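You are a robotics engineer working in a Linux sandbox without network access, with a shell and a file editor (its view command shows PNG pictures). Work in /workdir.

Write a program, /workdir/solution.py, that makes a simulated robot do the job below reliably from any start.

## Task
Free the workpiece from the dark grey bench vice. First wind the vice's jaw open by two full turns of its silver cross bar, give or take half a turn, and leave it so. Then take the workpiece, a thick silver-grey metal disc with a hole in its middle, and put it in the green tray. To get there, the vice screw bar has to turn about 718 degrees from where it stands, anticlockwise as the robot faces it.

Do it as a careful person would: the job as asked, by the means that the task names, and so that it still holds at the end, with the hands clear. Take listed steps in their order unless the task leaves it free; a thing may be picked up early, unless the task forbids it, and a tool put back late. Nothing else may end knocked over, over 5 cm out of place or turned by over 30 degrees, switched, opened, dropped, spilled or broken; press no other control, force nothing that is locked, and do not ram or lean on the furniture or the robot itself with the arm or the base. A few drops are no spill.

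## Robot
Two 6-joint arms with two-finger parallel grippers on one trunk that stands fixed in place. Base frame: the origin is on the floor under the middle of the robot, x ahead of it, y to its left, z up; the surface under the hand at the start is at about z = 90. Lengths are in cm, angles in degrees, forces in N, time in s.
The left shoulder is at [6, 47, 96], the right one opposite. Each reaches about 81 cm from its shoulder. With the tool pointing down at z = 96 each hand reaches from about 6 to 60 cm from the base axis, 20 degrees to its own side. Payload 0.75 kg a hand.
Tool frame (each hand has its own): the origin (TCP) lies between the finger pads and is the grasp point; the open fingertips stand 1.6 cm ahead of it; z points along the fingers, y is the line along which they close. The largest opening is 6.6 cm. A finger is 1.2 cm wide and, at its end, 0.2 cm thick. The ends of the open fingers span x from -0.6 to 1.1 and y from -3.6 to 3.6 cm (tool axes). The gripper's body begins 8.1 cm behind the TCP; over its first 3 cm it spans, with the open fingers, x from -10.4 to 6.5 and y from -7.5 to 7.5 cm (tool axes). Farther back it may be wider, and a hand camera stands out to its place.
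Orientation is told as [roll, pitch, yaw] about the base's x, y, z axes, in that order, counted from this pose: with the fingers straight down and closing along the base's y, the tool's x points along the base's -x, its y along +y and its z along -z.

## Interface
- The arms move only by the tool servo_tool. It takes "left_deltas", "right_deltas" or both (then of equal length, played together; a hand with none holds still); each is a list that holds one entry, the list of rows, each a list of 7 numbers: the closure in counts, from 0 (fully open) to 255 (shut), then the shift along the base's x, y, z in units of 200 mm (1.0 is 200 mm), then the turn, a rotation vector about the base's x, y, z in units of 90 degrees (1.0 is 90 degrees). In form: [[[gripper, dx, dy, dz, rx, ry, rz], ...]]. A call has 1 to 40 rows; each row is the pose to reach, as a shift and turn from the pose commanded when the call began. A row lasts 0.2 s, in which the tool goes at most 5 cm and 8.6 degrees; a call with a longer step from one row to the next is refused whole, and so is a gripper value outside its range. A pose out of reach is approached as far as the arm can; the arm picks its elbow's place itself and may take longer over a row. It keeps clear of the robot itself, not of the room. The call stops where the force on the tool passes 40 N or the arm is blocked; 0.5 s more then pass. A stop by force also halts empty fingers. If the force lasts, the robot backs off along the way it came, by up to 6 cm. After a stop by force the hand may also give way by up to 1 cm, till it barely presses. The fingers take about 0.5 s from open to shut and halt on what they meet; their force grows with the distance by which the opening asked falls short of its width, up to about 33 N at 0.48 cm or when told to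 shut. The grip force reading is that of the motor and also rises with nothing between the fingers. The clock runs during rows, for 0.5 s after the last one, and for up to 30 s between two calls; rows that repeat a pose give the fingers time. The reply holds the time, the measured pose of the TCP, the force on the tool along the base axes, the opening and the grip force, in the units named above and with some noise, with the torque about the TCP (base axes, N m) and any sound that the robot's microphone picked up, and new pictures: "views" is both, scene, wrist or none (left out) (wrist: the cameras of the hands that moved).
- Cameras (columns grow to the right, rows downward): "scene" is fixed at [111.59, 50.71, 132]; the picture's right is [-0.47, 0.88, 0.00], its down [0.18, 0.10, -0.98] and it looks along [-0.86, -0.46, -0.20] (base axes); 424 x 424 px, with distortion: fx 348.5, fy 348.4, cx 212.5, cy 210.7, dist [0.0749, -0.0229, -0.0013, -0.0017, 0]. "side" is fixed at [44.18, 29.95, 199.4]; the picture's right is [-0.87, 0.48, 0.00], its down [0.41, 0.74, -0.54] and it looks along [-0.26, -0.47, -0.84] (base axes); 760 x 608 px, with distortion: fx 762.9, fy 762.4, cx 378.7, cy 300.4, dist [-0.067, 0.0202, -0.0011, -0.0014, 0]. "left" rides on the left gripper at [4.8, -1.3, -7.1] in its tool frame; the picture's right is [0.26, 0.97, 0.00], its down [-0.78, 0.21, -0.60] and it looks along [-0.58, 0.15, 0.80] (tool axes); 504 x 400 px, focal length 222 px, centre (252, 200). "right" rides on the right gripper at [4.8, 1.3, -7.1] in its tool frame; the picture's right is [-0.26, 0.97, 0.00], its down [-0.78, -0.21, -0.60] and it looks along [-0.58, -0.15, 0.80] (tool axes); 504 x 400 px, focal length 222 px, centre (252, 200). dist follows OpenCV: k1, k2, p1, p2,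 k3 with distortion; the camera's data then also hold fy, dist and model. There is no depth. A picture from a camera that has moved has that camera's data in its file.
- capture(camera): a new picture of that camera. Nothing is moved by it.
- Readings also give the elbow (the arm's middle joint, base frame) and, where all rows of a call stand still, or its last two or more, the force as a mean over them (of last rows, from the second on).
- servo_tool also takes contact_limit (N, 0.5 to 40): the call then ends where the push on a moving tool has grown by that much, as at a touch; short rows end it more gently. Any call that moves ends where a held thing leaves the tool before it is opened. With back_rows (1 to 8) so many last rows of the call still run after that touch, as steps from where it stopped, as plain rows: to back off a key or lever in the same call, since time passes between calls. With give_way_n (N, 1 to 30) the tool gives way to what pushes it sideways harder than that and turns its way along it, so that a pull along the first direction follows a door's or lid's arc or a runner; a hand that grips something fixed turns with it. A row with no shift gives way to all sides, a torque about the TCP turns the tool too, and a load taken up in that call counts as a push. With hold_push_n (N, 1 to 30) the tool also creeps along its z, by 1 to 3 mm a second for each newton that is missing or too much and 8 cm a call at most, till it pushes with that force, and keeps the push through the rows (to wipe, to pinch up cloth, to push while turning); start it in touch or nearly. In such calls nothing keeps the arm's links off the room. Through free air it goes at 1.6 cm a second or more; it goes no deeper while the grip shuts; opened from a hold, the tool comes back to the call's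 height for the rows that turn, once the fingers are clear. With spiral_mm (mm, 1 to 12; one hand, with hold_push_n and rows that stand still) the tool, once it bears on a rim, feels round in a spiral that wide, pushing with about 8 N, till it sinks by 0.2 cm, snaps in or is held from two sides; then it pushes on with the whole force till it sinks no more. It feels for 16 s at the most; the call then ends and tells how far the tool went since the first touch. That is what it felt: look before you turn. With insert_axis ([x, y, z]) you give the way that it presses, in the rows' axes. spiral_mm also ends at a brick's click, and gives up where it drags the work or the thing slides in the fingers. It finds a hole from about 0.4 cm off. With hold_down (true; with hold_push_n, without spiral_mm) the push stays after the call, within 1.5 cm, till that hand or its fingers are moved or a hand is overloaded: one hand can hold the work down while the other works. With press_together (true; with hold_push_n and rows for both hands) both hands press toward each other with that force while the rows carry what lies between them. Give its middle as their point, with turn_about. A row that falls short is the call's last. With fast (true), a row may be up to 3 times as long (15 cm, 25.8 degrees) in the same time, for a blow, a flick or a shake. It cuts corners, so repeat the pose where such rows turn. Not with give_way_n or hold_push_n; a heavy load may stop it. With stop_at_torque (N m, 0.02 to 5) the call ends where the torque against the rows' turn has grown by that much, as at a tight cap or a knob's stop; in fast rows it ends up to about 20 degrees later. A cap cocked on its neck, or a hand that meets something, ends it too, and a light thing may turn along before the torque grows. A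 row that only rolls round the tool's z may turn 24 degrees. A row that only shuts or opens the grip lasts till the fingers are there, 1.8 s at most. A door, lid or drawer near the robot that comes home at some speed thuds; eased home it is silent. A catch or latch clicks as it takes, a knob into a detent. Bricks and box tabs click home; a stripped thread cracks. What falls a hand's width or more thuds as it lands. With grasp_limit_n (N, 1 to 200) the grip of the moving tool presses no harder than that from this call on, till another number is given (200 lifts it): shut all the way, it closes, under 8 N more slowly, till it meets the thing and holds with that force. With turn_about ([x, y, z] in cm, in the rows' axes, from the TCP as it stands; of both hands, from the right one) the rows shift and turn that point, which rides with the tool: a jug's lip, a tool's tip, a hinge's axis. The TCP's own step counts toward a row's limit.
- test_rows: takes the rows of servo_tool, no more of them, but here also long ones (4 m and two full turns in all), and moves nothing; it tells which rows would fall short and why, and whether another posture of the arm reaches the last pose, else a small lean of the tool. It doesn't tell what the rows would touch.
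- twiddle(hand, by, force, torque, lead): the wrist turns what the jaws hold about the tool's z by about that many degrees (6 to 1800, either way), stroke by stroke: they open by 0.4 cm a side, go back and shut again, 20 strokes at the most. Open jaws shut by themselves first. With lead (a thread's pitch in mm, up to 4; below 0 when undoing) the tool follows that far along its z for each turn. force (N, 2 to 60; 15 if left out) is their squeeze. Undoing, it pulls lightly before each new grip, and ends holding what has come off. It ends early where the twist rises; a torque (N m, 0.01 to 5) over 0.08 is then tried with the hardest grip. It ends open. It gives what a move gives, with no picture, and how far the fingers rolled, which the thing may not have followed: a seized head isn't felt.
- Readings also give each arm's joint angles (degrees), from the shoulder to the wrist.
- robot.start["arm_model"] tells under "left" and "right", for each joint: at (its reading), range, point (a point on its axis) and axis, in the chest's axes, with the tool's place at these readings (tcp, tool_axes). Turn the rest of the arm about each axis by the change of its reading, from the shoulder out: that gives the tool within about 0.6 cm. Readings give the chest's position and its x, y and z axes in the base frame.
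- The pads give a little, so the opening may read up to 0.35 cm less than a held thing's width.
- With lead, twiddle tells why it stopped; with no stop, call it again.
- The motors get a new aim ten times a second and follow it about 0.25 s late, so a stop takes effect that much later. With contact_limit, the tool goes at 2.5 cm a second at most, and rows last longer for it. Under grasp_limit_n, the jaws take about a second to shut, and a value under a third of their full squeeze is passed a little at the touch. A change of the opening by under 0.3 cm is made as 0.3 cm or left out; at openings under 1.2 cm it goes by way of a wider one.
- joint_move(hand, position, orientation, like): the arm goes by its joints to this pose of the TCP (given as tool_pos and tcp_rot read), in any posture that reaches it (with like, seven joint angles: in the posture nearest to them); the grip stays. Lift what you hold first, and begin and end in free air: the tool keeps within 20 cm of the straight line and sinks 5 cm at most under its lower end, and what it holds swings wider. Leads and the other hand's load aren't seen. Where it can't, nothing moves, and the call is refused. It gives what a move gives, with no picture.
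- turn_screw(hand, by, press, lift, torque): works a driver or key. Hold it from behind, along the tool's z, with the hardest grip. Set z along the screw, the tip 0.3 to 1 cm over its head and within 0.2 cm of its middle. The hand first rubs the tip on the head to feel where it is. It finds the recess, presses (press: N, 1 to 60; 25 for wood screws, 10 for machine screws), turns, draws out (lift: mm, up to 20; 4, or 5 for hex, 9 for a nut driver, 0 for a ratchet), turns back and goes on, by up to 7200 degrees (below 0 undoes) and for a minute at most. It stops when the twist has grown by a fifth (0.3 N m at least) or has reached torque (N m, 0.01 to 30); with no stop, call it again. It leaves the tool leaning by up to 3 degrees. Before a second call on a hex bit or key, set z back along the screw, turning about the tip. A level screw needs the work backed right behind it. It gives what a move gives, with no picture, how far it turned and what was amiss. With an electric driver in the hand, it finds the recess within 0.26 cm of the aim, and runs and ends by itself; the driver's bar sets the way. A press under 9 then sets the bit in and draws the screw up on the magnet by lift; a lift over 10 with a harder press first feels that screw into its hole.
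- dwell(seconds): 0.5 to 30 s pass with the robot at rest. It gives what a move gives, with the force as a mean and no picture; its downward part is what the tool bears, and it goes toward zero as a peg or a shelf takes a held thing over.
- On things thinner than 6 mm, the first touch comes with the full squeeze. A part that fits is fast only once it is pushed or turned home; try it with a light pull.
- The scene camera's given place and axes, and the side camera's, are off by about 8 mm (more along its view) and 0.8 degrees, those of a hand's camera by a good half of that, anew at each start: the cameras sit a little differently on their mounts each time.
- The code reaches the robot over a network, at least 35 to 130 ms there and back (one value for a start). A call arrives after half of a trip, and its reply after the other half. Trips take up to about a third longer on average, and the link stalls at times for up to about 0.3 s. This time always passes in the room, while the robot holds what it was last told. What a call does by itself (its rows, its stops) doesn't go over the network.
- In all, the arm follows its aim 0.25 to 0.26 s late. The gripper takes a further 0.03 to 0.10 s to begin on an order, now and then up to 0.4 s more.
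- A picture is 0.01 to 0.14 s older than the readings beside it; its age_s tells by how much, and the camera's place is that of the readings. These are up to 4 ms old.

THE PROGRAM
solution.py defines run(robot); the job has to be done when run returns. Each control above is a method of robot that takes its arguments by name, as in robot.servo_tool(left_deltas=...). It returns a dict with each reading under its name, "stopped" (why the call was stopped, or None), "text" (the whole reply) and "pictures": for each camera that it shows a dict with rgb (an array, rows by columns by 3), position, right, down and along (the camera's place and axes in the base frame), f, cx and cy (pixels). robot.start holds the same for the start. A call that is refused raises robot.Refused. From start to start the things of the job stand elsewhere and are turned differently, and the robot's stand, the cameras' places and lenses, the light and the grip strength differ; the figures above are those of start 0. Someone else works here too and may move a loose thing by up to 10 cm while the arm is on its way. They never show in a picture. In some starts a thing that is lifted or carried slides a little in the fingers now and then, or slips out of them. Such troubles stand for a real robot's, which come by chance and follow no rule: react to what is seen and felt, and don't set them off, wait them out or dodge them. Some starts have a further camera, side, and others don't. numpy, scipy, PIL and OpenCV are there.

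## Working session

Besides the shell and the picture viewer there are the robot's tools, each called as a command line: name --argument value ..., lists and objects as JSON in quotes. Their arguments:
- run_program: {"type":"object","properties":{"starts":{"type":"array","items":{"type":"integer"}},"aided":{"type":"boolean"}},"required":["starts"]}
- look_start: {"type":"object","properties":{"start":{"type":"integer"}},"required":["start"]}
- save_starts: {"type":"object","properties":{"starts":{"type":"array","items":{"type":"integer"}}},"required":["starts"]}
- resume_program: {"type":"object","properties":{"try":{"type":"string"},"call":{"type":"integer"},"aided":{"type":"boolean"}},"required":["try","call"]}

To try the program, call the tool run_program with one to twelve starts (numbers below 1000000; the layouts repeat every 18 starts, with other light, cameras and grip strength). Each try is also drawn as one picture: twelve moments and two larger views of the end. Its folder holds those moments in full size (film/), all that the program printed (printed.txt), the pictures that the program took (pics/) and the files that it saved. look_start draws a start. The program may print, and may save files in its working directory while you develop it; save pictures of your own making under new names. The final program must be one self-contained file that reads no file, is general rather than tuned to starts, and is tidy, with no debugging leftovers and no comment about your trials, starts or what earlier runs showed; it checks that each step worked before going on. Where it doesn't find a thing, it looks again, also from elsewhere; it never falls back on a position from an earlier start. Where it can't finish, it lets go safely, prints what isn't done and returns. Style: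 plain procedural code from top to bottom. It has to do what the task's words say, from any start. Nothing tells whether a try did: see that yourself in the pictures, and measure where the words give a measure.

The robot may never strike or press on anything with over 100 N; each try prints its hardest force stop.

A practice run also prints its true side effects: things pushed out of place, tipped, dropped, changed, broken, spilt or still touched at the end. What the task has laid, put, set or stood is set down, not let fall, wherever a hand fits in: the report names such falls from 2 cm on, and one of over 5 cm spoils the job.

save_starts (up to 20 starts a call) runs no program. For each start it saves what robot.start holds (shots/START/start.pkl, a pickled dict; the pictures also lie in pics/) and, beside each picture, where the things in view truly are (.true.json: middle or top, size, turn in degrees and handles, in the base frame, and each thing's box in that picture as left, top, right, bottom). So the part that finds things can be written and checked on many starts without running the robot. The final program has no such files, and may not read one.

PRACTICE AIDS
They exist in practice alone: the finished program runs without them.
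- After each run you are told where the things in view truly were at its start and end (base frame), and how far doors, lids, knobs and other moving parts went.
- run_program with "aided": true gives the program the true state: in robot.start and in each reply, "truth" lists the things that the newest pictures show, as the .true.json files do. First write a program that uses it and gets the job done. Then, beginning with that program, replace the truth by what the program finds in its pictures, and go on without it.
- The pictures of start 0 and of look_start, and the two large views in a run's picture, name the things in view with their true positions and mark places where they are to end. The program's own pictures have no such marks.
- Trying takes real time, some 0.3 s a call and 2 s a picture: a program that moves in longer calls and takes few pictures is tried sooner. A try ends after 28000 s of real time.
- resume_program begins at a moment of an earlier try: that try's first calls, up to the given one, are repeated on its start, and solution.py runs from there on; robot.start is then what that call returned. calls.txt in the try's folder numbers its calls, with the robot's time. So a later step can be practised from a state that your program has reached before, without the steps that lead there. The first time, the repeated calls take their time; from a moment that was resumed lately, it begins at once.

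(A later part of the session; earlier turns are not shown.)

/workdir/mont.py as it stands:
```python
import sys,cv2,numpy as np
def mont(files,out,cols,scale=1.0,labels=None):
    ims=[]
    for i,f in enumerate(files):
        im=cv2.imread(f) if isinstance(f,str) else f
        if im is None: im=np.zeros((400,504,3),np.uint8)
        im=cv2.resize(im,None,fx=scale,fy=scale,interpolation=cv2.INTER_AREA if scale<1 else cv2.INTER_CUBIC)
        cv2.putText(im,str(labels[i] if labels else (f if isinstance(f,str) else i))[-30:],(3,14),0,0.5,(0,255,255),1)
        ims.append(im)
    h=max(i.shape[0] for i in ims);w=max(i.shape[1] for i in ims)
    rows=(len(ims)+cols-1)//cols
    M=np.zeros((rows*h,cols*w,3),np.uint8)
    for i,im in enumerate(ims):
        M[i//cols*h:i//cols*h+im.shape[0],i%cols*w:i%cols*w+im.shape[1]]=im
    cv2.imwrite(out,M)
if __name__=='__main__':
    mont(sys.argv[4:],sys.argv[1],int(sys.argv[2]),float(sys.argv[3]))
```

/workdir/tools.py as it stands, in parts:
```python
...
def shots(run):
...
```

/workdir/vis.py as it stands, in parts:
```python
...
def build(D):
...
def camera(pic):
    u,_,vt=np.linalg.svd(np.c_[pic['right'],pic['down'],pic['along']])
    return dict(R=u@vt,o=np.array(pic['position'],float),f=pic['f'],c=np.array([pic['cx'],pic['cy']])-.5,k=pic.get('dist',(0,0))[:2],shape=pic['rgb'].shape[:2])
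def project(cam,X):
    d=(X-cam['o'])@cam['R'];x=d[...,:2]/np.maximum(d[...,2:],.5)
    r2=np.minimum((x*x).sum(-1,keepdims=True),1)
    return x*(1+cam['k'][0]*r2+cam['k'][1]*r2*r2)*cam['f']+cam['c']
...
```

```bash
cd /workdir; cat lib.py; cat exp4.py; cat tools.py; cat t4.py
```

```text
import pickle
import numpy as np
from scipy.spatial.transform import Rotation as Ro
import warnings; warnings.filterwarnings('ignore')
np.set_printoptions(precision=2,suppress=True,linewidth=200)
DOWN=np.diag([-1.,1,-1]); UP=np.array([0,0,1.])
def rot(v): return Ro.from_rotvec(v).as_matrix()
def rotvec(R): return Ro.from_matrix(R).as_rotvec()
def pose(r,h): return np.array(r[h+'_tool_pos'],float),Ro.from_euler('xyz',r[h+'_tcp_rot'],degrees=True).as_matrix()@DOWN
def euler(R): return Ro.from_matrix(R@DOWN).as_euler('xyz',degrees=True).tolist()
LOG=[];CMD={}
def log(r,tag):
    LOG.append((tag,r,dict(CMD)))
def dump(): pickle.dump(LOG,open('log.pkl','wb'))
def show(r,h,tag=''):
    p,R=pose(r,h)
    print(tag,'t',r['t'],'p',r[h+'_tool_pos'],'lag',CMD[h][0]-p,np.degrees(rotvec(CMD[h][1]@R.T)).round(1),'F',r[h+'_contact_force'],'T',r[h+'_ft_torque'],'w',r[h+'_grip_width'],'q7',r[h+'_joint angles'][6],(r['stopped'] or '')[:90])
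    log(r,tag)
def shift(robot,h,d,w,grip,step=3.,astep=7.,hold=0,**kw):
    d=np.asarray(d,float);w=np.degrees(w)
    n=max(1,int(np.ceil(max(np.linalg.norm(d)/step,np.linalg.norm(w)/astep))))
    k=int(np.ceil(n/(40-hold)));n=int(np.ceil(n/k))
    for j in range(k):
        rows=[[grip,*(d/k*f/20),*(w/k*f/90)] for f in list(np.arange(1,n+1)/n)+[1]*hold]
        r=robot.servo_tool(**{h+'_deltas':[[list(map(float,x)) for x in rows]]},**kw)
        CMD[h]=(CMD[h][0]+d/k,rot(np.radians(w/k))@CMD[h][1])
        if r['stopped']: CMD[h]=pose(r,h); break
    return r
def aim(robot,h,p,R,grip,**kw):
    p0,R0=CMD[h]
    return shift(robot,h,np.asarray(p)-p0,rotvec(R@R0.T),grip,**kw)
def jump(robot,h,p,R,like):
    r=robot.joint_move(hand=h,position=list(map(float,p)),orientation=euler(R),like=like); CMD[h]=(np.array(p,float),R); return r
def goto(robot,r,h,p,R,grip,**kw):
    p0,R0=pose(r,h)
    return shift(robot,h,np.asarray(p)-p0,rotvec(R@R0.T),grip,**kw)
def thing(r,n): return [t for t in r['truth'] if t['name']==n][0]
def run(robot):
    r=robot.start; log(r,'start')
    for h in('left','right'): CMD[h]=pose(r,h)
    disc=np.array(thing(r,'seal carrier')['centre']); ax=np.array([-1,1,0])/2**.5; lat=np.cross(UP,ax)
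    Rz=lambda a: rot([0,0,np.radians(a)])
    r=aim(robot,'right',disc+[0,0,16],DOWN,0)
    r=aim(robot,'right',disc-ax*12-lat*22+[0,0,3],Rz(45)@DOWN,0)
    for g in(0,70,140,200,255,0):
        for h in('left','right'):
            r=shift(robot,h,[0,0,0],[0,0,0],g,hold=3,views='wrist'); log(r,'finger')
    h='right'
    r=aim(robot,h,disc-lat*10+[0,0,14],Rz(45)@DOWN,0)
    for p,R in [(disc+lat*11+[0,0,10],Rz(45)@DOWN),(disc+lat*11+[0,0,2],rot(ax*np.radians(-20))@Rz(45)@DOWN),(disc+lat*11+[0,0,-2],rot(ax*np.radians(-30))@Rz(45)@DOWN),(disc+lat*11+[0,0,10],Rz(45)@DOWN)]:
        r=aim(robot,h,p,R,0,views='wrist'); show(r,h,'side')
    dump()
import pickle,glob,json,cv2,numpy as np
from vis import *
from mont import mont
from rect import vframe
from lib import pose,rotvec
np.set_printoptions(precision=2,suppress=True,linewidth=200)
def fmask(pic,h):
    m=np.ones(pic['rgb'].shape[:2],np.float32)
    if h in('left','right'):
        for poly in([(345,130),(318,138),(318,185),(440,400),(504,400),(504,140)],[(200,170),(175,170),(0,265),(0,400),(170,400),(202,205)]):
            p=np.array(poly)
            if h=='left': p[:,0]=504-p[:,0]
            cv2.fillPoly(m,[p],0)
    m[:3]=m[-3:]=m[:,:3]=m[:,-3:]=0
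    return m
def draw(pic,S,st,scale=2,cam=None,gamma=.7):
    cam=cam or camera(pic);im=cv2.resize((255*(pic['rgb'][...,::-1]/255.)**gamma).astype(np.uint8),None,fx=scale,fy=scale,interpolation=cv2.INTER_CUBIC)
    P,T,I=outline(S,st,cam,3)
    for (x,y) in (project(cam,P)+.5)*scale:
        if 0<=x<im.shape[1]-1 and 0<=y<im.shape[0]-1: im[int(y):int(y)+1+(scale>1.5),int(x):int(x)+1+(scale>1.5)]=(0,0,255)
    return im
def truth_state(things):
    o,R=vframe(things);b=[x for x in things if x['name']=='vice screw bar'][0]
    return dict(R=R,o=o,gap=b['now']/600,bar=np.radians(b['now']-2700))
def shots(run):
    L=pickle.load(open(run+'/log.pkl','rb'));out=[]
    st0=None
    for e in L:
        tag,r=e[:2]
        if st0 is None and 'truth' in r: st0=truth_state(r['truth'])
        for h in('left','right'):
            if h in r.get('pictures',{}) and tag!='start' and any(x['name']=='vice screw bar' for x in r.get('truth',[])):
                st=truth_state(r['truth']);st['o']=st0['o']
                out.append((tag,h,r,r['pictures'][h],st))
    return out
from tools import *
from scipy.optimize import least_squares
from scipy.sparse import lil_matrix
def toolcam(r,h):
    p,R=pose(r,h);c=camera(r['pictures'][h]);return dict(c,R=R.T@c['R'],o=R.T@(c['o']-p))
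L=pickle.load(open('runs/005_start4/log.pkl','rb'))
print(np.array([toolcam(r,'left')['o'] for t,r,c in L if 'left' in r['pictures']])[::5].T)
groups=[]
for s in(2,5,9,13):
    L=pickle.load(open(f'runs/006_start{s}/log.pkl','rb'))
    for h in('left','right'):
        groups.append([(toolcam(r,h),r[h+'_grip_width'],gradients(r['pictures'][h]['rgb']),r['pictures'][h]) for t,r,c in L if t=='finger' and h in r['pictures'] and r[h+'_grip_width']>2.5])
for f in sorted(glob.glob('shots/*/start.pkl')):
    r=pickle.load(open(f,'rb'));groups.append([(toolcam(r,'left'),r['left_grip_width'],gradients(r['pictures']['left']['rgb']),r['pictures']['left'])])
def pts(x,w):
    A=x[0:3];B=x[3:6];A2=np.r_[x[6:8],-1];B2=np.r_[x[8:10],-1];P=[];T=[]
    for s in(1,-1):
        for a,b,f in((A,A2,np.linspace(.04,1,20)),(B,B2,np.linspace(.04,1,20)),(A,B,np.linspace(.25,.75,5))):
            m=np.array([1,s,1]);P.append((a+f[:,None]*(b-a)+[0,w/2,0])*m);T.append(np.tile((b-a)*m,(len(f),1)))
    return np.vstack(P),np.vstack(T)
def cam2(c,d): return dict(c,R=rot(d[:3])@c['R'],o=c['o']+d[3:])
x=np.array([.6,.05,1.6,-.6,0,1.6,1.3,1.2,-1.3,0]);ds=np.zeros((len(groups),6));free=np.ones((400,504),np.float32)
sp=np.r_[np.radians([.3]*3),.25,.25,.25]
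for it,reach in enumerate([25,15,10,6,3,2]):
    obs=[]
    for gi,g in enumerate(groups):
        for c,w,grad,pic in g:
            P,T=pts(x,w);uv,n=normals(cam2(c,ds[gi]),P,T)
            im=cv2.GaussianBlur(pic['rgb'].mean(2).astype(np.float32),(0,0),1);t=np.arange(-reach,reach+.1,.25)
            q=uv[:,None]+t[:,None]*n[:,None];gr=np.abs(sample(im,q+n[:,None]*.5)-sample(im,q-n[:,None]*.5))
            k=gr.argmax(1);ok=(gr.max(1)>6)&(uv[:,0]>5)&(uv[:,0]<498)&(uv[:,1]<394)
            obs.append((gi,c,w,uv+t[k][:,None]*n,n,ok))
    def f(z):
        x=z[:10];ds=z[10:].reshape(-1,6)
        return np.concatenate([((project(cam2(c,ds[gi]),pts(x,w)[0])-q)*n).sum(1)*ok for gi,c,w,q,n,ok in obs]+[(ds/sp).ravel(),[(x[2]-x[5])*20,x[4]*20,x[9]*20,(x[6]-1.3)*3]])
    sm=lil_matrix((len(f(np.r_[x,ds.ravel()])),10+ds.size));sm[:,:10]=1
    for i,o in enumerate(obs): sm[i*90:i*90+90,10+6*o[0]:16+6*o[0]]=1
    for i in range(ds.size): sm[len(obs)*90+i,10+i]=1
    r=least_squares(f,np.r_[x,ds.ravel()],loss='soft_l1',jac_sparsity=sm,x_scale='jac',max_nfev=25);x=r.x[:10];ds=r.x[10:].reshape(-1,6);print(x,np.median(np.abs(r.fun)))
print(ds[:8,3:],ds[:,3:].mean(0),ds[:,3:].std(0),np.degrees(ds[:,:3].std(0)))
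o=np.array([g[0][0]['o'] for g in groups[8:]]);print(o.std(0),(o+ds[8:,3:]).std(0))
ims=[]
for gi,k in((1,0),(1,2),(2,1),(9,0)):
    c,w,grad,pic=groups[gi][k];im=cv2.resize((255*(pic['rgb'][...,::-1]/255)**.6).astype(np.uint8),None,fx=2,fy=2)
    for q in (project(cam2(c,ds[gi]),pts(x,w)[0])+.5)*2: cv2.circle(im,(int(q[0]),int(q[1])),1,(0,0,255),-1)
    ims.append(im[200:600,150:950])
mont(ims,'v/a.png',2)
```

```bash
cd /workdir; cat mont.py rect.py kin.py; cat exp3.py; ls shots | tr '\n' ' '; ls shots/0 shots/0/pics; python3 mont.py v/a.png 2 1.2 shots/0/pics/*side.png shots/0/pics/*scene.png shots/0/pics/*right.png shots/0/pics/*left.png
```

```text
import sys,cv2,numpy as np
def mont(files,out,cols,scale=1.0,labels=None):
    ims=[]
    for i,f in enumerate(files):
        im=cv2.imread(f) if isinstance(f,str) else f
        if im is None: im=np.zeros((400,504,3),np.uint8)
        im=cv2.resize(im,None,fx=scale,fy=scale,interpolation=cv2.INTER_AREA if scale<1 else cv2.INTER_CUBIC)
        cv2.putText(im,str(labels[i] if labels else (f if isinstance(f,str) else i))[-30:],(3,14),0,0.5,(0,255,255),1)
        ims.append(im)
    h=max(i.shape[0] for i in ims);w=max(i.shape[1] for i in ims)
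    rows=(len(ims)+cols-1)//cols
    M=np.zeros((rows*h,cols*w,3),np.uint8)
    for i,im in enumerate(ims):
        M[i//cols*h:i//cols*h+im.shape[0],i%cols*w:i%cols*w+im.shape[1]]=im
    cv2.imwrite(out,M)
if __name__=='__main__':
    mont(sys.argv[4:],sys.argv[1],int(sys.argv[2]),float(sys.argv[3]))
import cv2,json,pickle,numpy as np
from mont import mont
AX=np.array([-1,1,0])/2**.5;UP=np.array([0,0,1.]);LAT=np.cross(UP,AX)
def vframe(things):
    b=[x for x in things if x['name']=='vice screw bar'][0]
    c=(np.array(b['handles'][0])+np.array(b['pivot'])+np.array(b['centre']))/3   # mean u=-29.46 at start 0
    gap=b['now']/600
    o=c-AX*(6.9+gap);o[2]=90
    return o,np.c_[AX,LAT,UP]
def proj(p,X):
    d=(X-p['position'])@np.c_[p['right'],p['down'],p['along']]
    x=d[...,:2]/d[...,2:]
    if 'dist' in p:
        k=p['dist'];r2=(x**2).sum(-1,keepdims=True);x=x*(1+k[0]*r2+k[1]*r2**2)
    return x*p['f']+[p['cx'],p['cy']]
def rect(p,o,a,b,ra,rb,s=30):
    A,B=np.meshgrid(np.arange(ra[0],ra[1],1/s),np.arange(rb[1],rb[0],-1/s))
    uv=proj(p,o+A[...,None]*a+B[...,None]*b).astype(np.float32)
    im=cv2.remap(p['rgb'][...,::-1].copy(),uv[...,0]-.5,uv[...,1]-.5,cv2.INTER_CUBIC)
    im=(255*(im/255.)**.7).astype(np.uint8)
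    for i in range(int(ra[0]),int(ra[1])):
        for j in range(int(rb[0]),int(rb[1])+1):
            q=(int((i-ra[0])*s),int((rb[1]-j)*s));cv2.circle(im,q,2 if i%5==0 and j%5==0 else 1,(0,0,255) if i%5==0 or j%5==0 else (0,255,255),-1)
            if i%5==0 and j%5==0: cv2.putText(im,f'{i},{j}',q,0,.4,(0,255,0))
    return im
if __name__=='__main__':
    ims=[]
    for s,w in[(14,12),(14,5.8)]:
        d=pickle.load(open(f'shots/{s}/start.pkl','rb'));o,R=vframe(json.load(open(f'shots/{s}/pics/000_side.true.json'))['things'])
        ims.append(rect(d['pictures']['side'],o+UP*w,AX,LAT,(-15,16),(-10,10)))
    for s,v in[(1,0),(0,0)]:
        d=pickle.load(open(f'shots/{s}/start.pkl','rb'));o,R=vframe(json.load(open(f'shots/{s}/pics/000_side.true.json'))['things'])
        ims.append(rect(d['pictures']['scene'],o+LAT*v,AX,UP,(-15,16),(-4,16)))
    mont(ims,'v/a.png',2)
import pickle,numpy as np,json
from scipy.spatial.transform import Rotation as Ro
from scipy.optimize import least_squares
np.set_printoptions(precision=1,suppress=True,linewidth=200)
def fk(m,q,pts=False):
    R=np.eye(3);t=np.zeros(3);P=[]
    for i in range(7):
        a=np.array(m['axis'][i]);p=np.array(m['point'][i])
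        P.append(R@p+t+[0,0,96])
        if not a.any(): continue
        r=Ro.from_rotvec(a/np.linalg.norm(a)*np.radians(q[i]-m['at'][i])).as_matrix()
        t=t+R@(p-r@p);R=R@r
    out=R@m['tcp']+t+[0,0,96],R@np.array(m['tool_axes']).T
    return out+(P,) if pts else out
def ik(m,p,R,q0):
    def f(q):
        a,b=fk(m,q);return np.r_[a-p,20*Ro.from_matrix(b@R.T).as_rotvec(),q[2]]
    r=least_squares(f,q0);return r.x,np.linalg.norm(r.fun)
if __name__=='__main__':
    d=pickle.load(open('shots/0/start.pkl','rb'));m=d['arm_model']['left']
    z=np.array([1,-1,0])/2**.5
    for hub in [(22.6,-18.4),(19.1,-7.8),(29.7,-11.3),(19.1,-14.8),(19.1,-.7),(26.1,-14.8)]:
      for back in [0,8]:
        x=np.array([0,0,-1.]);R=np.c_[x,np.cross(z,x),z]
        for q0 in ([90,0,0,90,-60,-50,40],):
            q,e=ik(m,np.r_[hub,95.8]-z*back,R,np.array(q0,float));print(hub,back,q,round(e,2),fk(m,q,True)[2][3],fk(m,q,True)[2][5])
def run(robot):
    r=robot.start; log(r,'start')
    for h in('left','right'): CMD[h]=pose(r,h)
    bar=thing(r,'vice screw bar'); disc=np.array(thing(r,'seal carrier')['centre'])
    hub=np.array(bar['centre']); ax=np.array(bar['axis']);ax/=np.linalg.norm(ax); lat=np.cross(UP,ax)
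    Rz=lambda a: rot([0,0,np.radians(a)])
    Ry=lambda a: rot([0,np.radians(a),0])
    h='right'
    r=jump(robot,h,[20,-35,120],Rz(45)@DOWN,r['right_joint angles']); show(r,h,'jm')
    for tag,p,R in [('survey',[20,-35,120],Rz(45)@DOWN),('survey',[20,-22,122],Rz(10)@DOWN),('v',disc+ax*8+[0,0,18],Rz(-45)@DOWN),('v',disc+ax*4+[0,0,12],Rz(-45)@DOWN),('v',disc+[0,0,5],Rz(-45)@DOWN),('v',disc+lat*8+[0,0,15],Rz(45)@DOWN),('v',disc+lat*8+[0,0,7],Rz(45)@DOWN),('v',disc-ax*10+[0,0,14],Rz(100)@DOWN),('v',disc-ax*18+[0,0,10],Rz(-45)@DOWN)]:
        r=aim(robot,h,p,R,0,views='wrist'); show(r,h,tag)
    r=aim(robot,h,[30,-45,118],DOWN,0); show(r,h,'park')
    h='left'
    z=-ax;x=-UP;R=np.c_[x,np.cross(z,x),z]
    Rr=lambda a: rot(ax*np.radians(a))@R
    def st(r,tag):
        show(r,h,tag); print('     now',[x['now'] for x in r['truth'] if 'now' in x])
    r=jump(robot,h,hub+ax*12+[0,0,14],rot(lat*np.radians(-50))@R,[90,30,0,100,55,-60,-40]); show(r,h,'jm')
    for p,Rx in [(hub+ax*12+[0,0,14],rot(lat*np.radians(-50))@R),(hub+ax*7+[0,0,10],rot(lat*np.radians(-50))@R),(hub+ax*10+[0,0,6],rot(lat*np.radians(-30))@R),(hub+ax*10,Rr(0)),(hub+ax*10,Rr(-60)),(hub+ax*5,Rr(-60))]:
        r=aim(robot,h,p,Rx,0,views='wrist'); st(r,'look')
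    a0=-60
    for k in range(5):
        c=hub+ax*0.3*k
        r=aim(robot,h,c+ax*5,Rr(a0),0,views='wrist'); st(r,'front')
        r=aim(robot,h,c+ax*2.5,Rr(a0),0); show(r,h,'near')
        r=goto(robot,r,h,c+ax*0.8,Rr(a0),0,step=1,views='wrist'); st(r,'in')
        for j in range(4):
            r=shift(robot,h,ax*0.075,ax*np.radians((125-a0)/4),0,views='wrist'); st(r,'turn')
        r=shift(robot,h,[0,0,0],-ax*np.radians(20),0); show(r,h,'ease')
        r=aim(robot,h,c+ax*5,Rr(105),0,views='wrist'); st(r,'out')
        a0=-100
        r=aim(robot,h,c+ax*5,Rr(0),0,astep=20)
    print(robot.test_rows(left_deltas=[[[0,0,0,0,*(ax*a/90)] for a in range(20,215,10)]])['text'])
    dump()
0 1 10 1000 1001 1002 11 12 13 14 15 16 17 18 19 2 20 21 22 23 24 25 26 27 3 4 5 50003 50004 50005 6 7 777777 777778 8 9 999990 999991 shots/0:
pics
start.pkl

shots/0/pics:
000_left.json
000_left.png
000_left.true.json
000_right.json
000_right.png
000_right.true.json
000_scene.json
000_scene.png
000_scene.true.json
000_side.json
000_side.png
000_side.true.json
```

View /workdir/v/a.png

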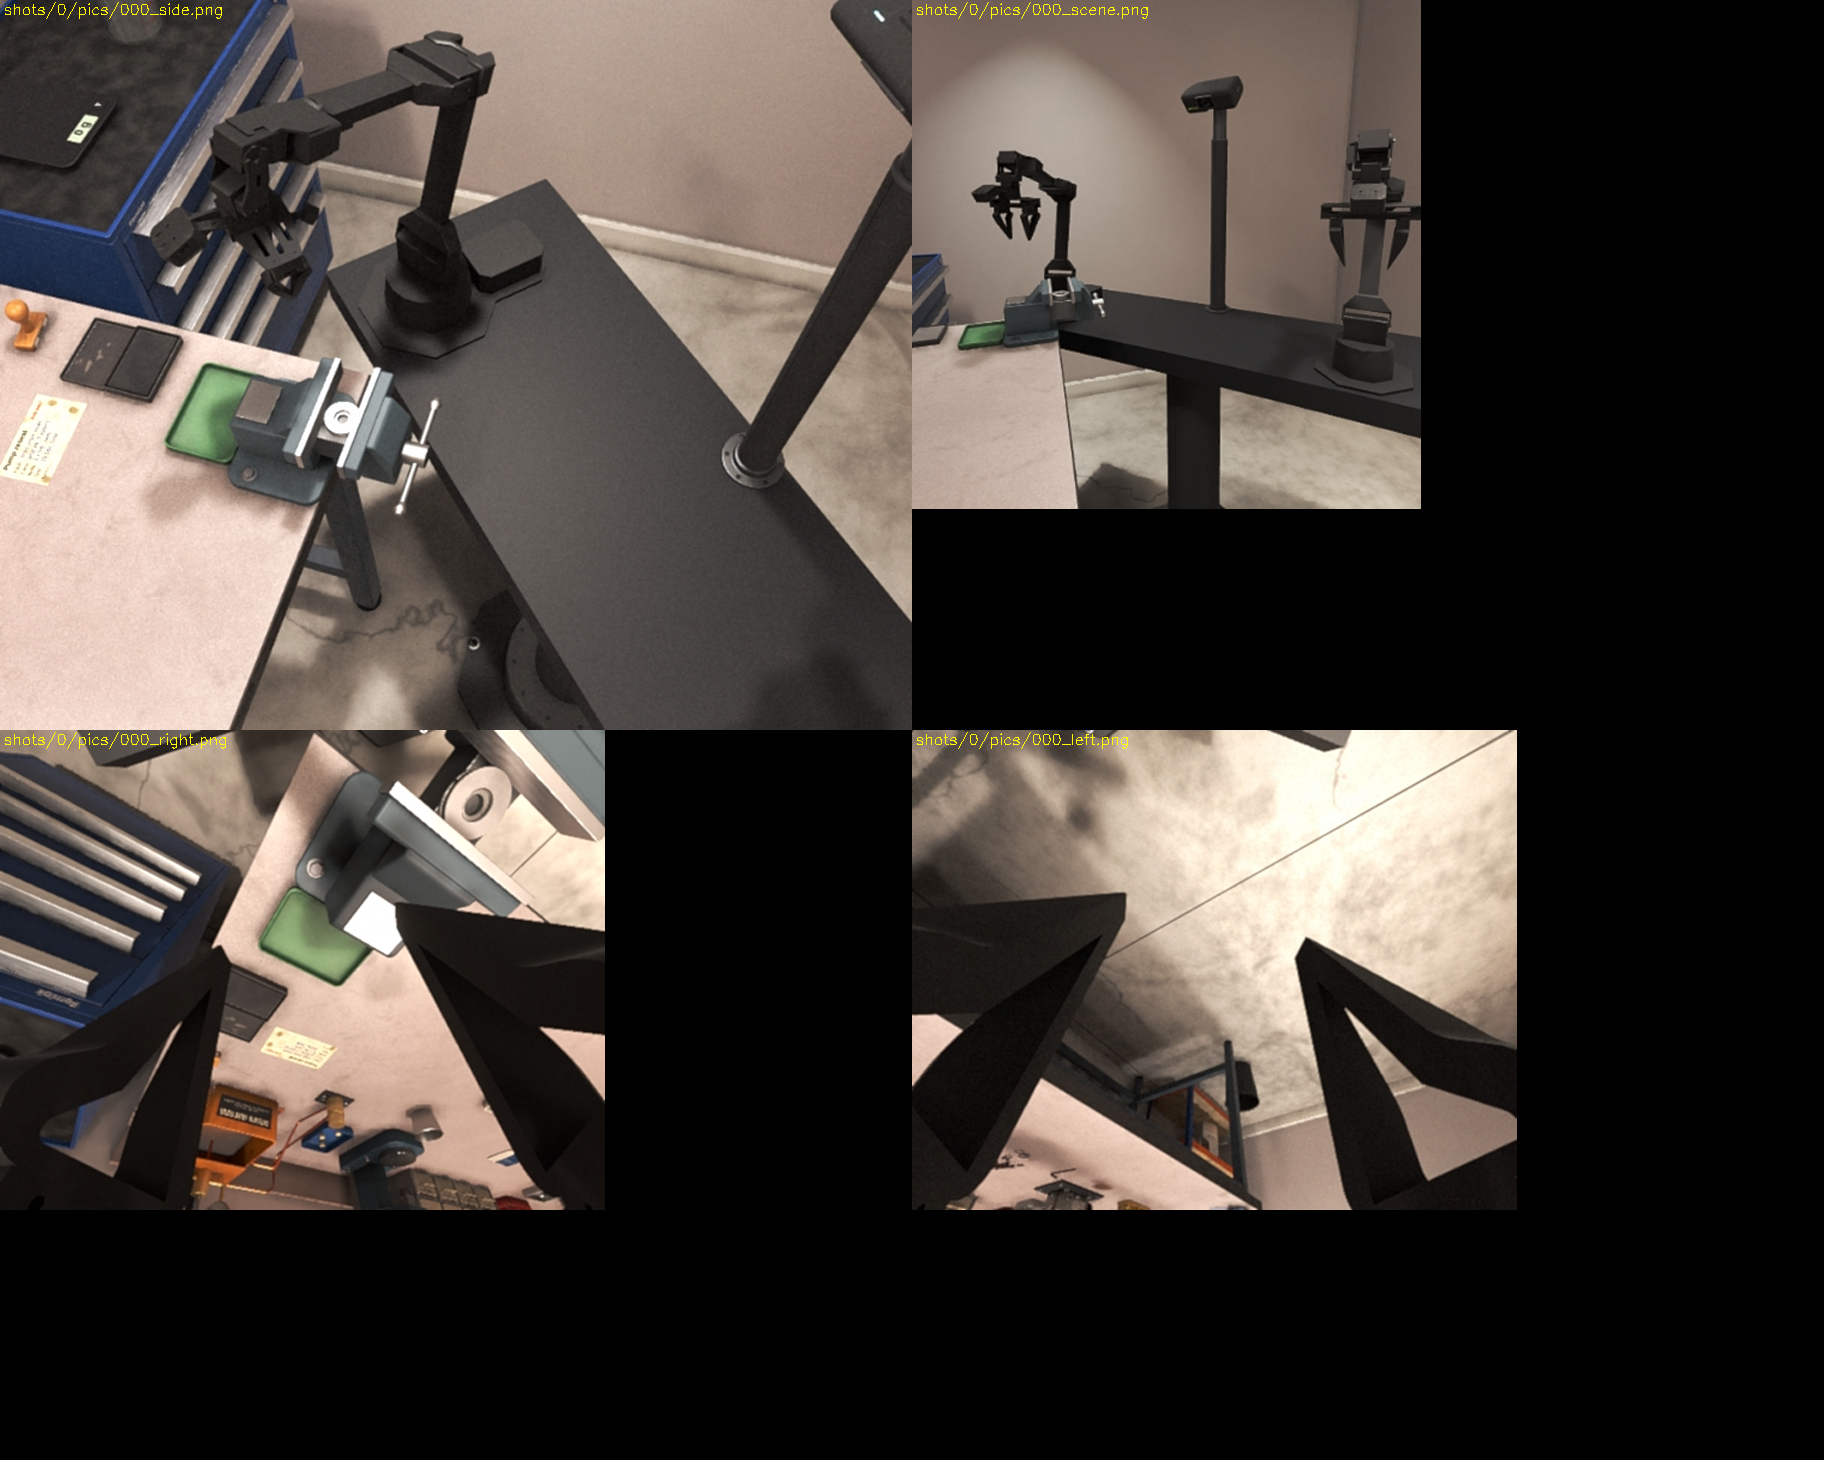

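```bash
cd /workdir; cat > t5.py <<'E'
from tools import *
import sys
D=pickle.load(open('D3.pkl','rb'));S=build(D)
sh=shots(sys.argv[1]);print([(i,t,h) for i,(t,h,*_) in enumerate(sh)])
idx=eval(sys.argv[2])
mont([(255*(sh[i][3]['rgb'][...,::-1]/255)**.7).astype(np.uint8) for i in idx],'v/a.png',4,0.9,[f'{i} {sh[i][0]} {sh[i][1]}' for i in idx])
E
python3 t5.py runs/005_start0 "list(range(0,9))+list(range(9,24))"
```

```text
[(0, 'survey', 'right'), (1, 'survey', 'right'), (2, 'v', 'right'), (3, 'v', 'right'), (4, 'v', 'right'), (5, 'v', 'right'), (6, 'v', 'right'), (7, 'v', 'right'), (8, 'v', 'right'), (9, 'look', 'left'), (10, 'look', 'left'), (11, 'look', 'left'), (12, 'look', 'left'), (13, 'look', 'left'), (14, 'look', 'left'), (15, 'front', 'left'), (16, 'in', 'left'), (17, 'turn', 'left'), (18, 'turn', 'left'), (19, 'turn', 'left'), (20, 'turn', 'left'), (21, 'out', 'left'), (22, 'front', 'left'), (23, 'in', 'left'), (24, 'turn', 'left'), (25, 'turn', 'left'), (26, 'turn', 'left'), (27, 'turn', 'left'), (28, 'out', 'left'), (29, 'front', 'left'), (30, 'in', 'left'), (31, 'turn', 'left'), (32, 'turn', 'left'), (33, 'turn', 'left'), (34, 'turn', 'left'), (35, 'out', 'left'), (36, 'front', 'left'), (37, 'in', 'left'), (38, 'turn', 'left'), (39, 'turn', 'left'), (40, 'turn', 'left'), (41, 'turn', 'left'), (42, 'out', 'left'), (43, 'front', 'left'), (44, 'in', 'left'), (45, 'turn', 'left'), (46, 'turn', 'left'), (47, 'turn', 'left'), (48, 'turn', 'left'), (49, 'out', 'left')]
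```

View /workdir/v/a.png

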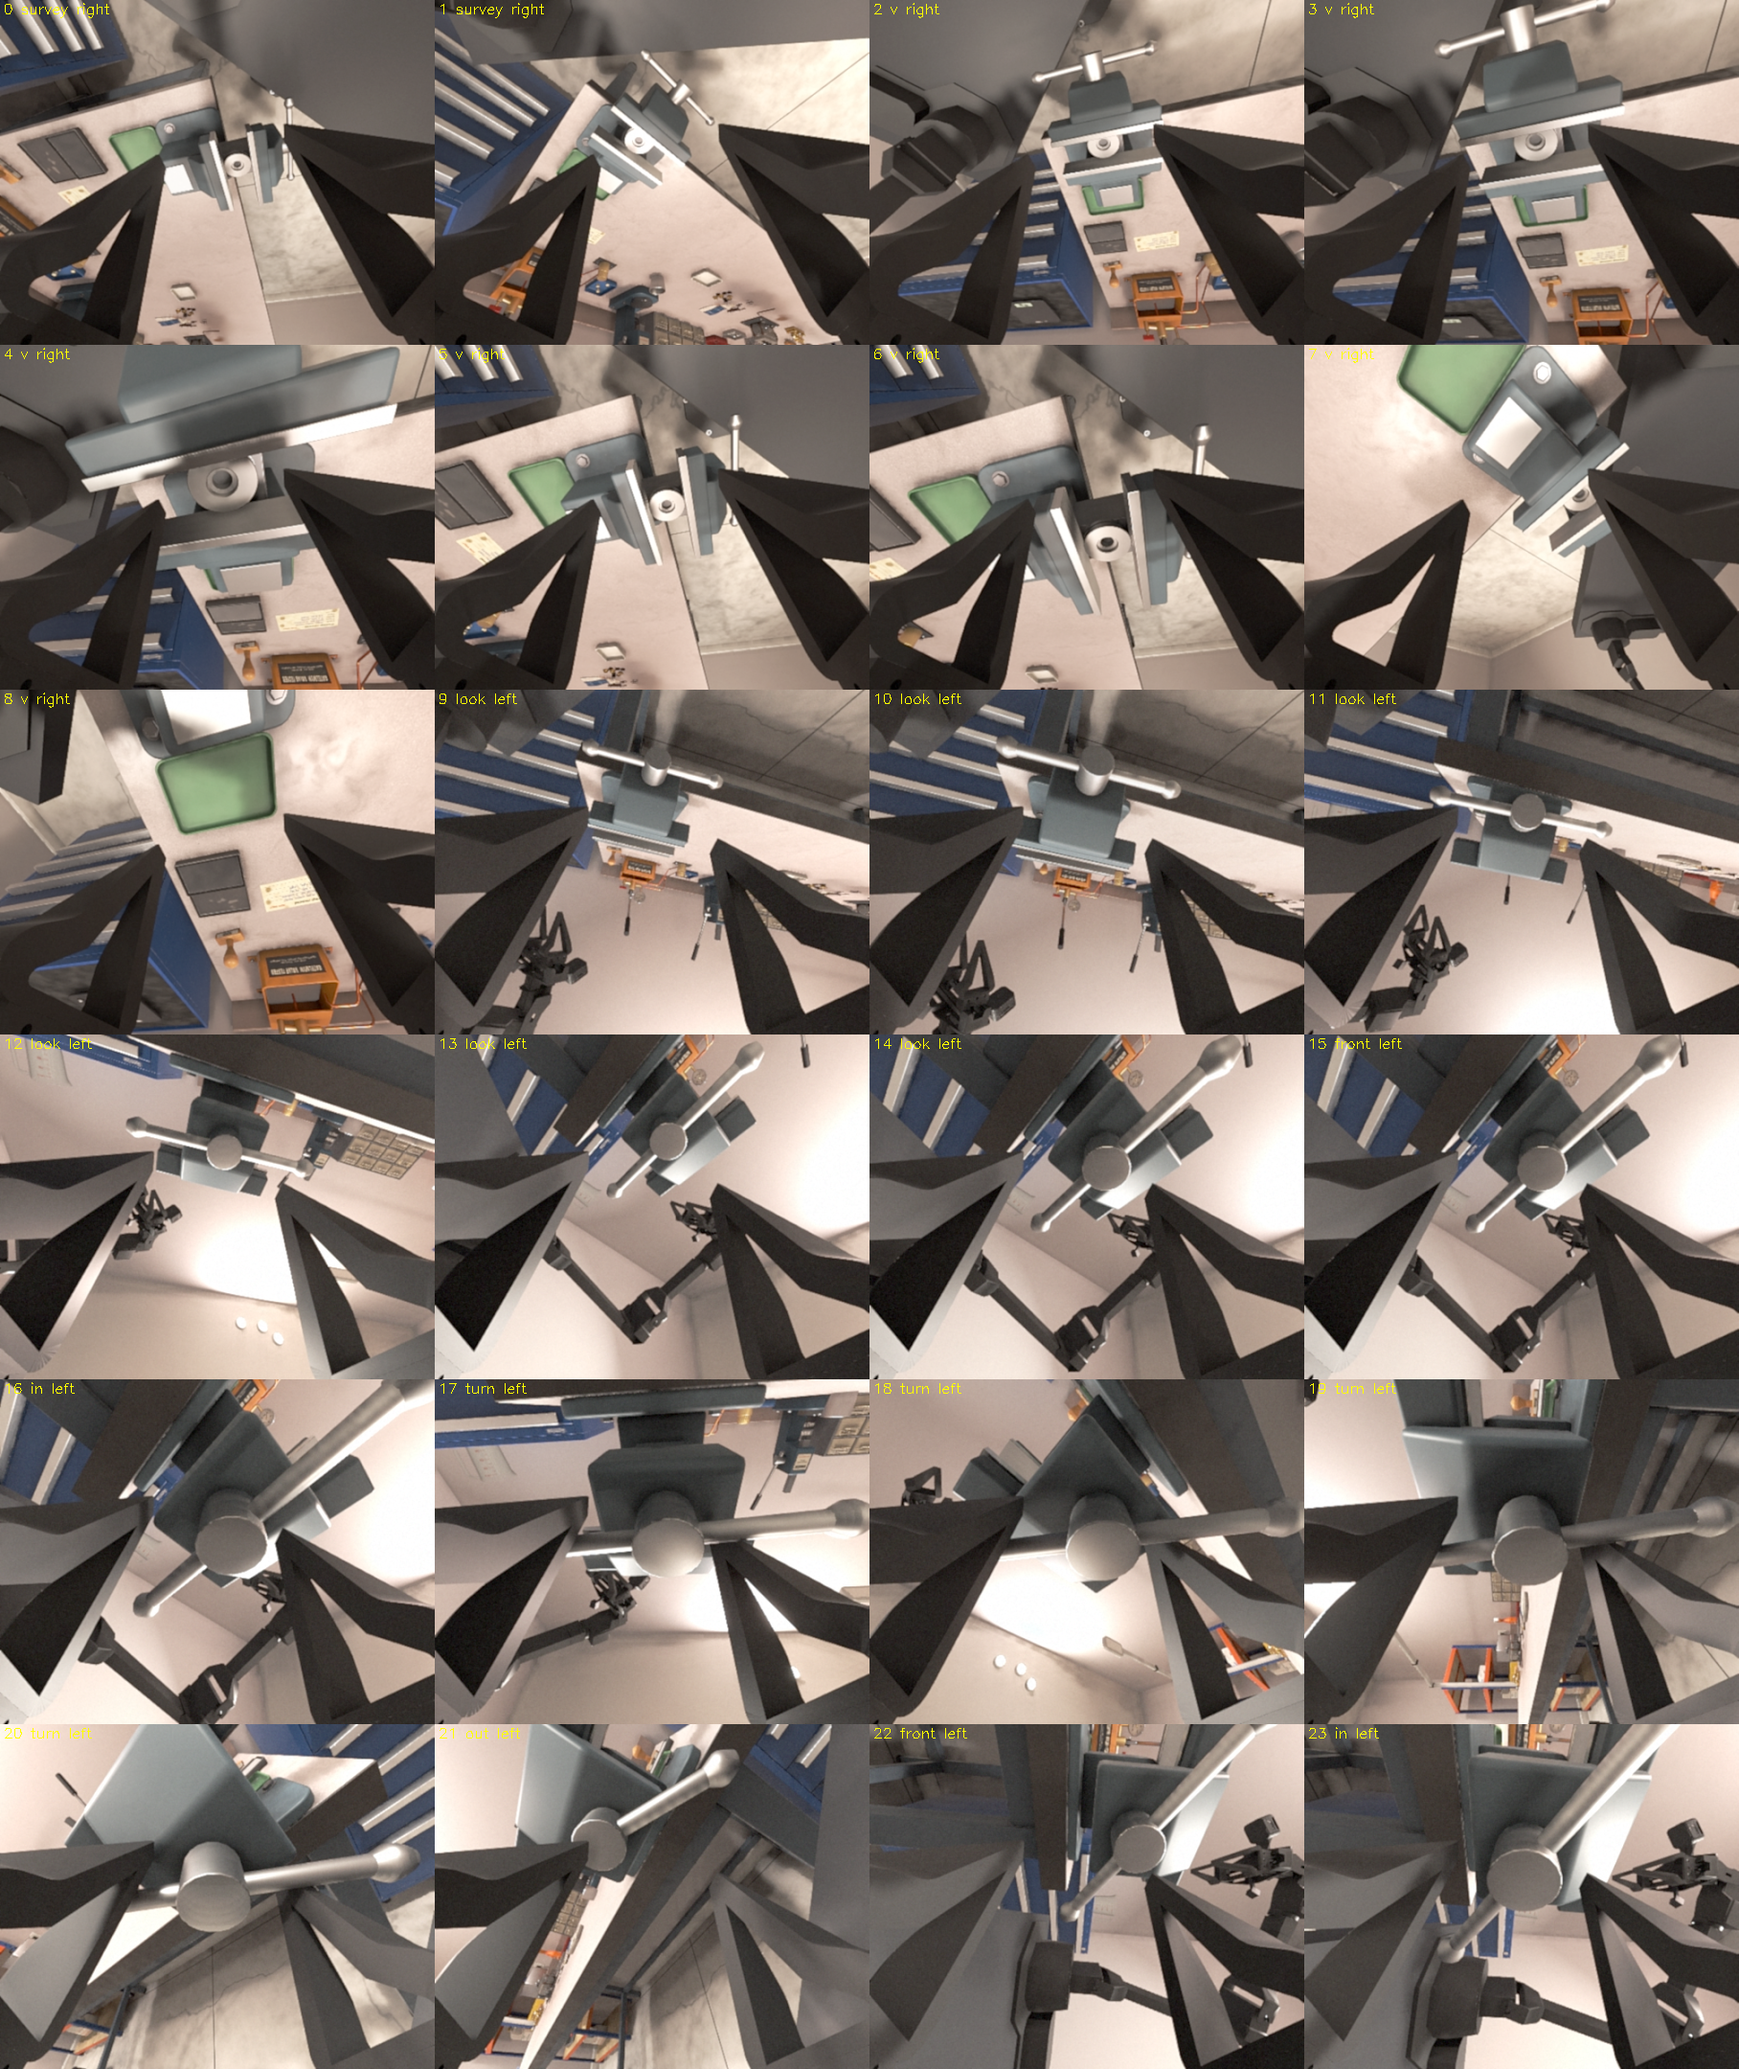

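```bash
cd /workdir; cat > t6.py <<'E'
from tools import *
import collections
c=collections.defaultdict(set)
for f in glob.glob('shots/*/pics/000_side.true.json'):
    for t in json.load(open(f))['things']: c[t['name']].add(str(t.get('size')))
for k,v in c.items(): print(k,list(v)[:4],len(v))
print(json.load(open('shots/0/pics/000_side.true.json'))['things'][:4])
r=pickle.load(open('shots/0/start.pkl','rb'));print(r.keys(),r['pictures']['right'].keys(),r['pictures']['side'].keys());print(r['arm_model']['left'])
ims=[]
sh=shots('runs/005_start0')
for i,(x,y) in((4,(255,160)),(6,(277,230))):
    ims.append((255*(sh[i][3]['rgb'][y-60:y+60,x-70:x+70,::-1]/255)**.7).astype(np.uint8))
sh=shots('runs/006_start2');print(len(sh))
for s in sh:
    cam=camera(s[3]);st=s[4];x,y=project(cam,st['o']+st['R']@[2.25,.5,9.3]).astype(int);x=np.clip(x,70,430);y=np.clip(y,60,340)
    ims.append((255*(s[3]['rgb'][y-60:y+60,x-70:x+70,::-1]/255)**.6).astype(np.uint8))
mont(ims,'v/a.png',3,4)
E
python3 t6.py; tail -5 runs/005_start0/printed.txt | cut -c1-600
```

```text
vice screw bar ['None'] 1
seal carrier ['[4.6, 4.6, 1.2]'] 1
green weighing tray ['[14.0, 10.0, 1.6]'] 1
vice jaw ['None'] 1
ink pad ['[11.0, 14.4, 1.6]'] 1
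rubber stamp ['[6.2, 3.2, 7.8]'] 1
job card ['[12.7, 7.6, 0.0]'] 1
tester lever ['None'] 1
[{'name': 'vice screw bar', 'centre': [22.6, -18.4, 95.8], 'handles': [[22.5, -18.2, 95.8]], 'moves': 'turns', 'axis': [-0.71, 0.71, 0.0], 'pivot': [23.8, -19.5, 95.8], 'now': 2701.7, 'shut_open': [0.0, 4680.0], 'box': [327, 331, 368, 430]}, {'name': 'seal carrier', 'centre': [29.1, -25.5, 99.3], 'size': [4.6, 4.6, 1.2], 'yaw': -135.0, 'tilt': 0, 'foot_top_z': [98.7, 99.9], 'box': [270, 335, 299, 365]}, {'name': 'green weighing tray', 'centre': [42.4, -39.6, 90.8], 'size': [14.0, 10.0, 1.6], 'yaw': -135.0, 'tilt': 0, 'foot_top_z': [90.0, 91.6], 'box': [136, 302, 220, 388]}, {'name': 'vice jaw', 'centre': [28.2, -23.9, 97.3], 'moves': 'slides', 'axis': [-0.71, 0.71, 0.0], 'now': 4.5, 'shut_open': [0.0, 8.0], 'box': [262, 306, 343, 404]}]
dict_keys(['stopped', 'text', 't', 'left_tool_pos', 'left_tcp_rot', 'left_contact_force', 'left_ft_torque', 'left_grip_width', 'left_gripper_force', 'left_joint angles', 'left_elbow', 'right_tool_pos', 'right_tcp_rot', 'right_contact_force', 'right_ft_torque', 'right_grip_width', 'right_gripper_force', 'right_joint angles', 'right_elbow', 'chest position', 'chest axes', 'pictures', 'arm_model']) dict_keys(['position', 'right', 'down', 'along', 'f', 'cx', 'cy', 'age_s', 'rgb']) dict_keys(['position', 'right', 'down', 'along', 'f', 'cx', 'cy', 'fy', 'dist', 'model', 'age_s', 'rgb'])
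{'at': [0.11, -19.34, 0.0, 90.79, -0.05, 108.9, 0.08], 'range': [[-175.0, 175.0], [-104.0, 70.0], [0.0, 0.0], [2.0, 178.0], [-175.0, 175.0], [-105.0, 126.0], [-175.0, 175.0]], 'point': [[6.0, 47.0, -4.81], [6.0, 47.0, 0.0], [6.0, 47.0, 0.0], [1.68, 47.01, 30.28], [20.64, 46.97, 36.64], [30.12, 46.95, 39.83], [30.06, 46.96, 29.35]], 'axis': [[0.0, 0.0, -1.0], [0.0019, 1.0, 0.0], [0.0, 0.0, 0.0], [0.0019, 1.0, 0.0], [-0.948, 0.0018, -0.3183], [0.0016, 1.0, 0.0009], [0.0059, -0.0009, 1.0]], 'slides': [False, False, False, False, False, False, False], 'tcp': [30.01, 46.97, 19.85], 'tool_axes': [[-1.0, -0.0005, 0.0051], [-0.0005, 1.0, 0.0009], [-0.0051, 0.0009, -1.0]]}
16
     now [3566.8, 5.94]
ease t 123.4 p [21.31, -17.04, 95.27] lag [-0.24 -0.07  1.44] [-1.4 -0.3 -0.2] F [0.9, 14.3, 2.7] T [0.06, 0.07, -0.18] w 6.59 q7 58.5 
out t 124.3 p [18.68, -14.11, 93.34] lag [-0.46  0.09  2.46] [-2.6 -0.3  0.1] F [0.4, -14.7, -5.9] T [0.19, 0.18, -0.2] w 6.59 q7 63.6 
     now [3566.9, 5.94]
every row is in reach
```

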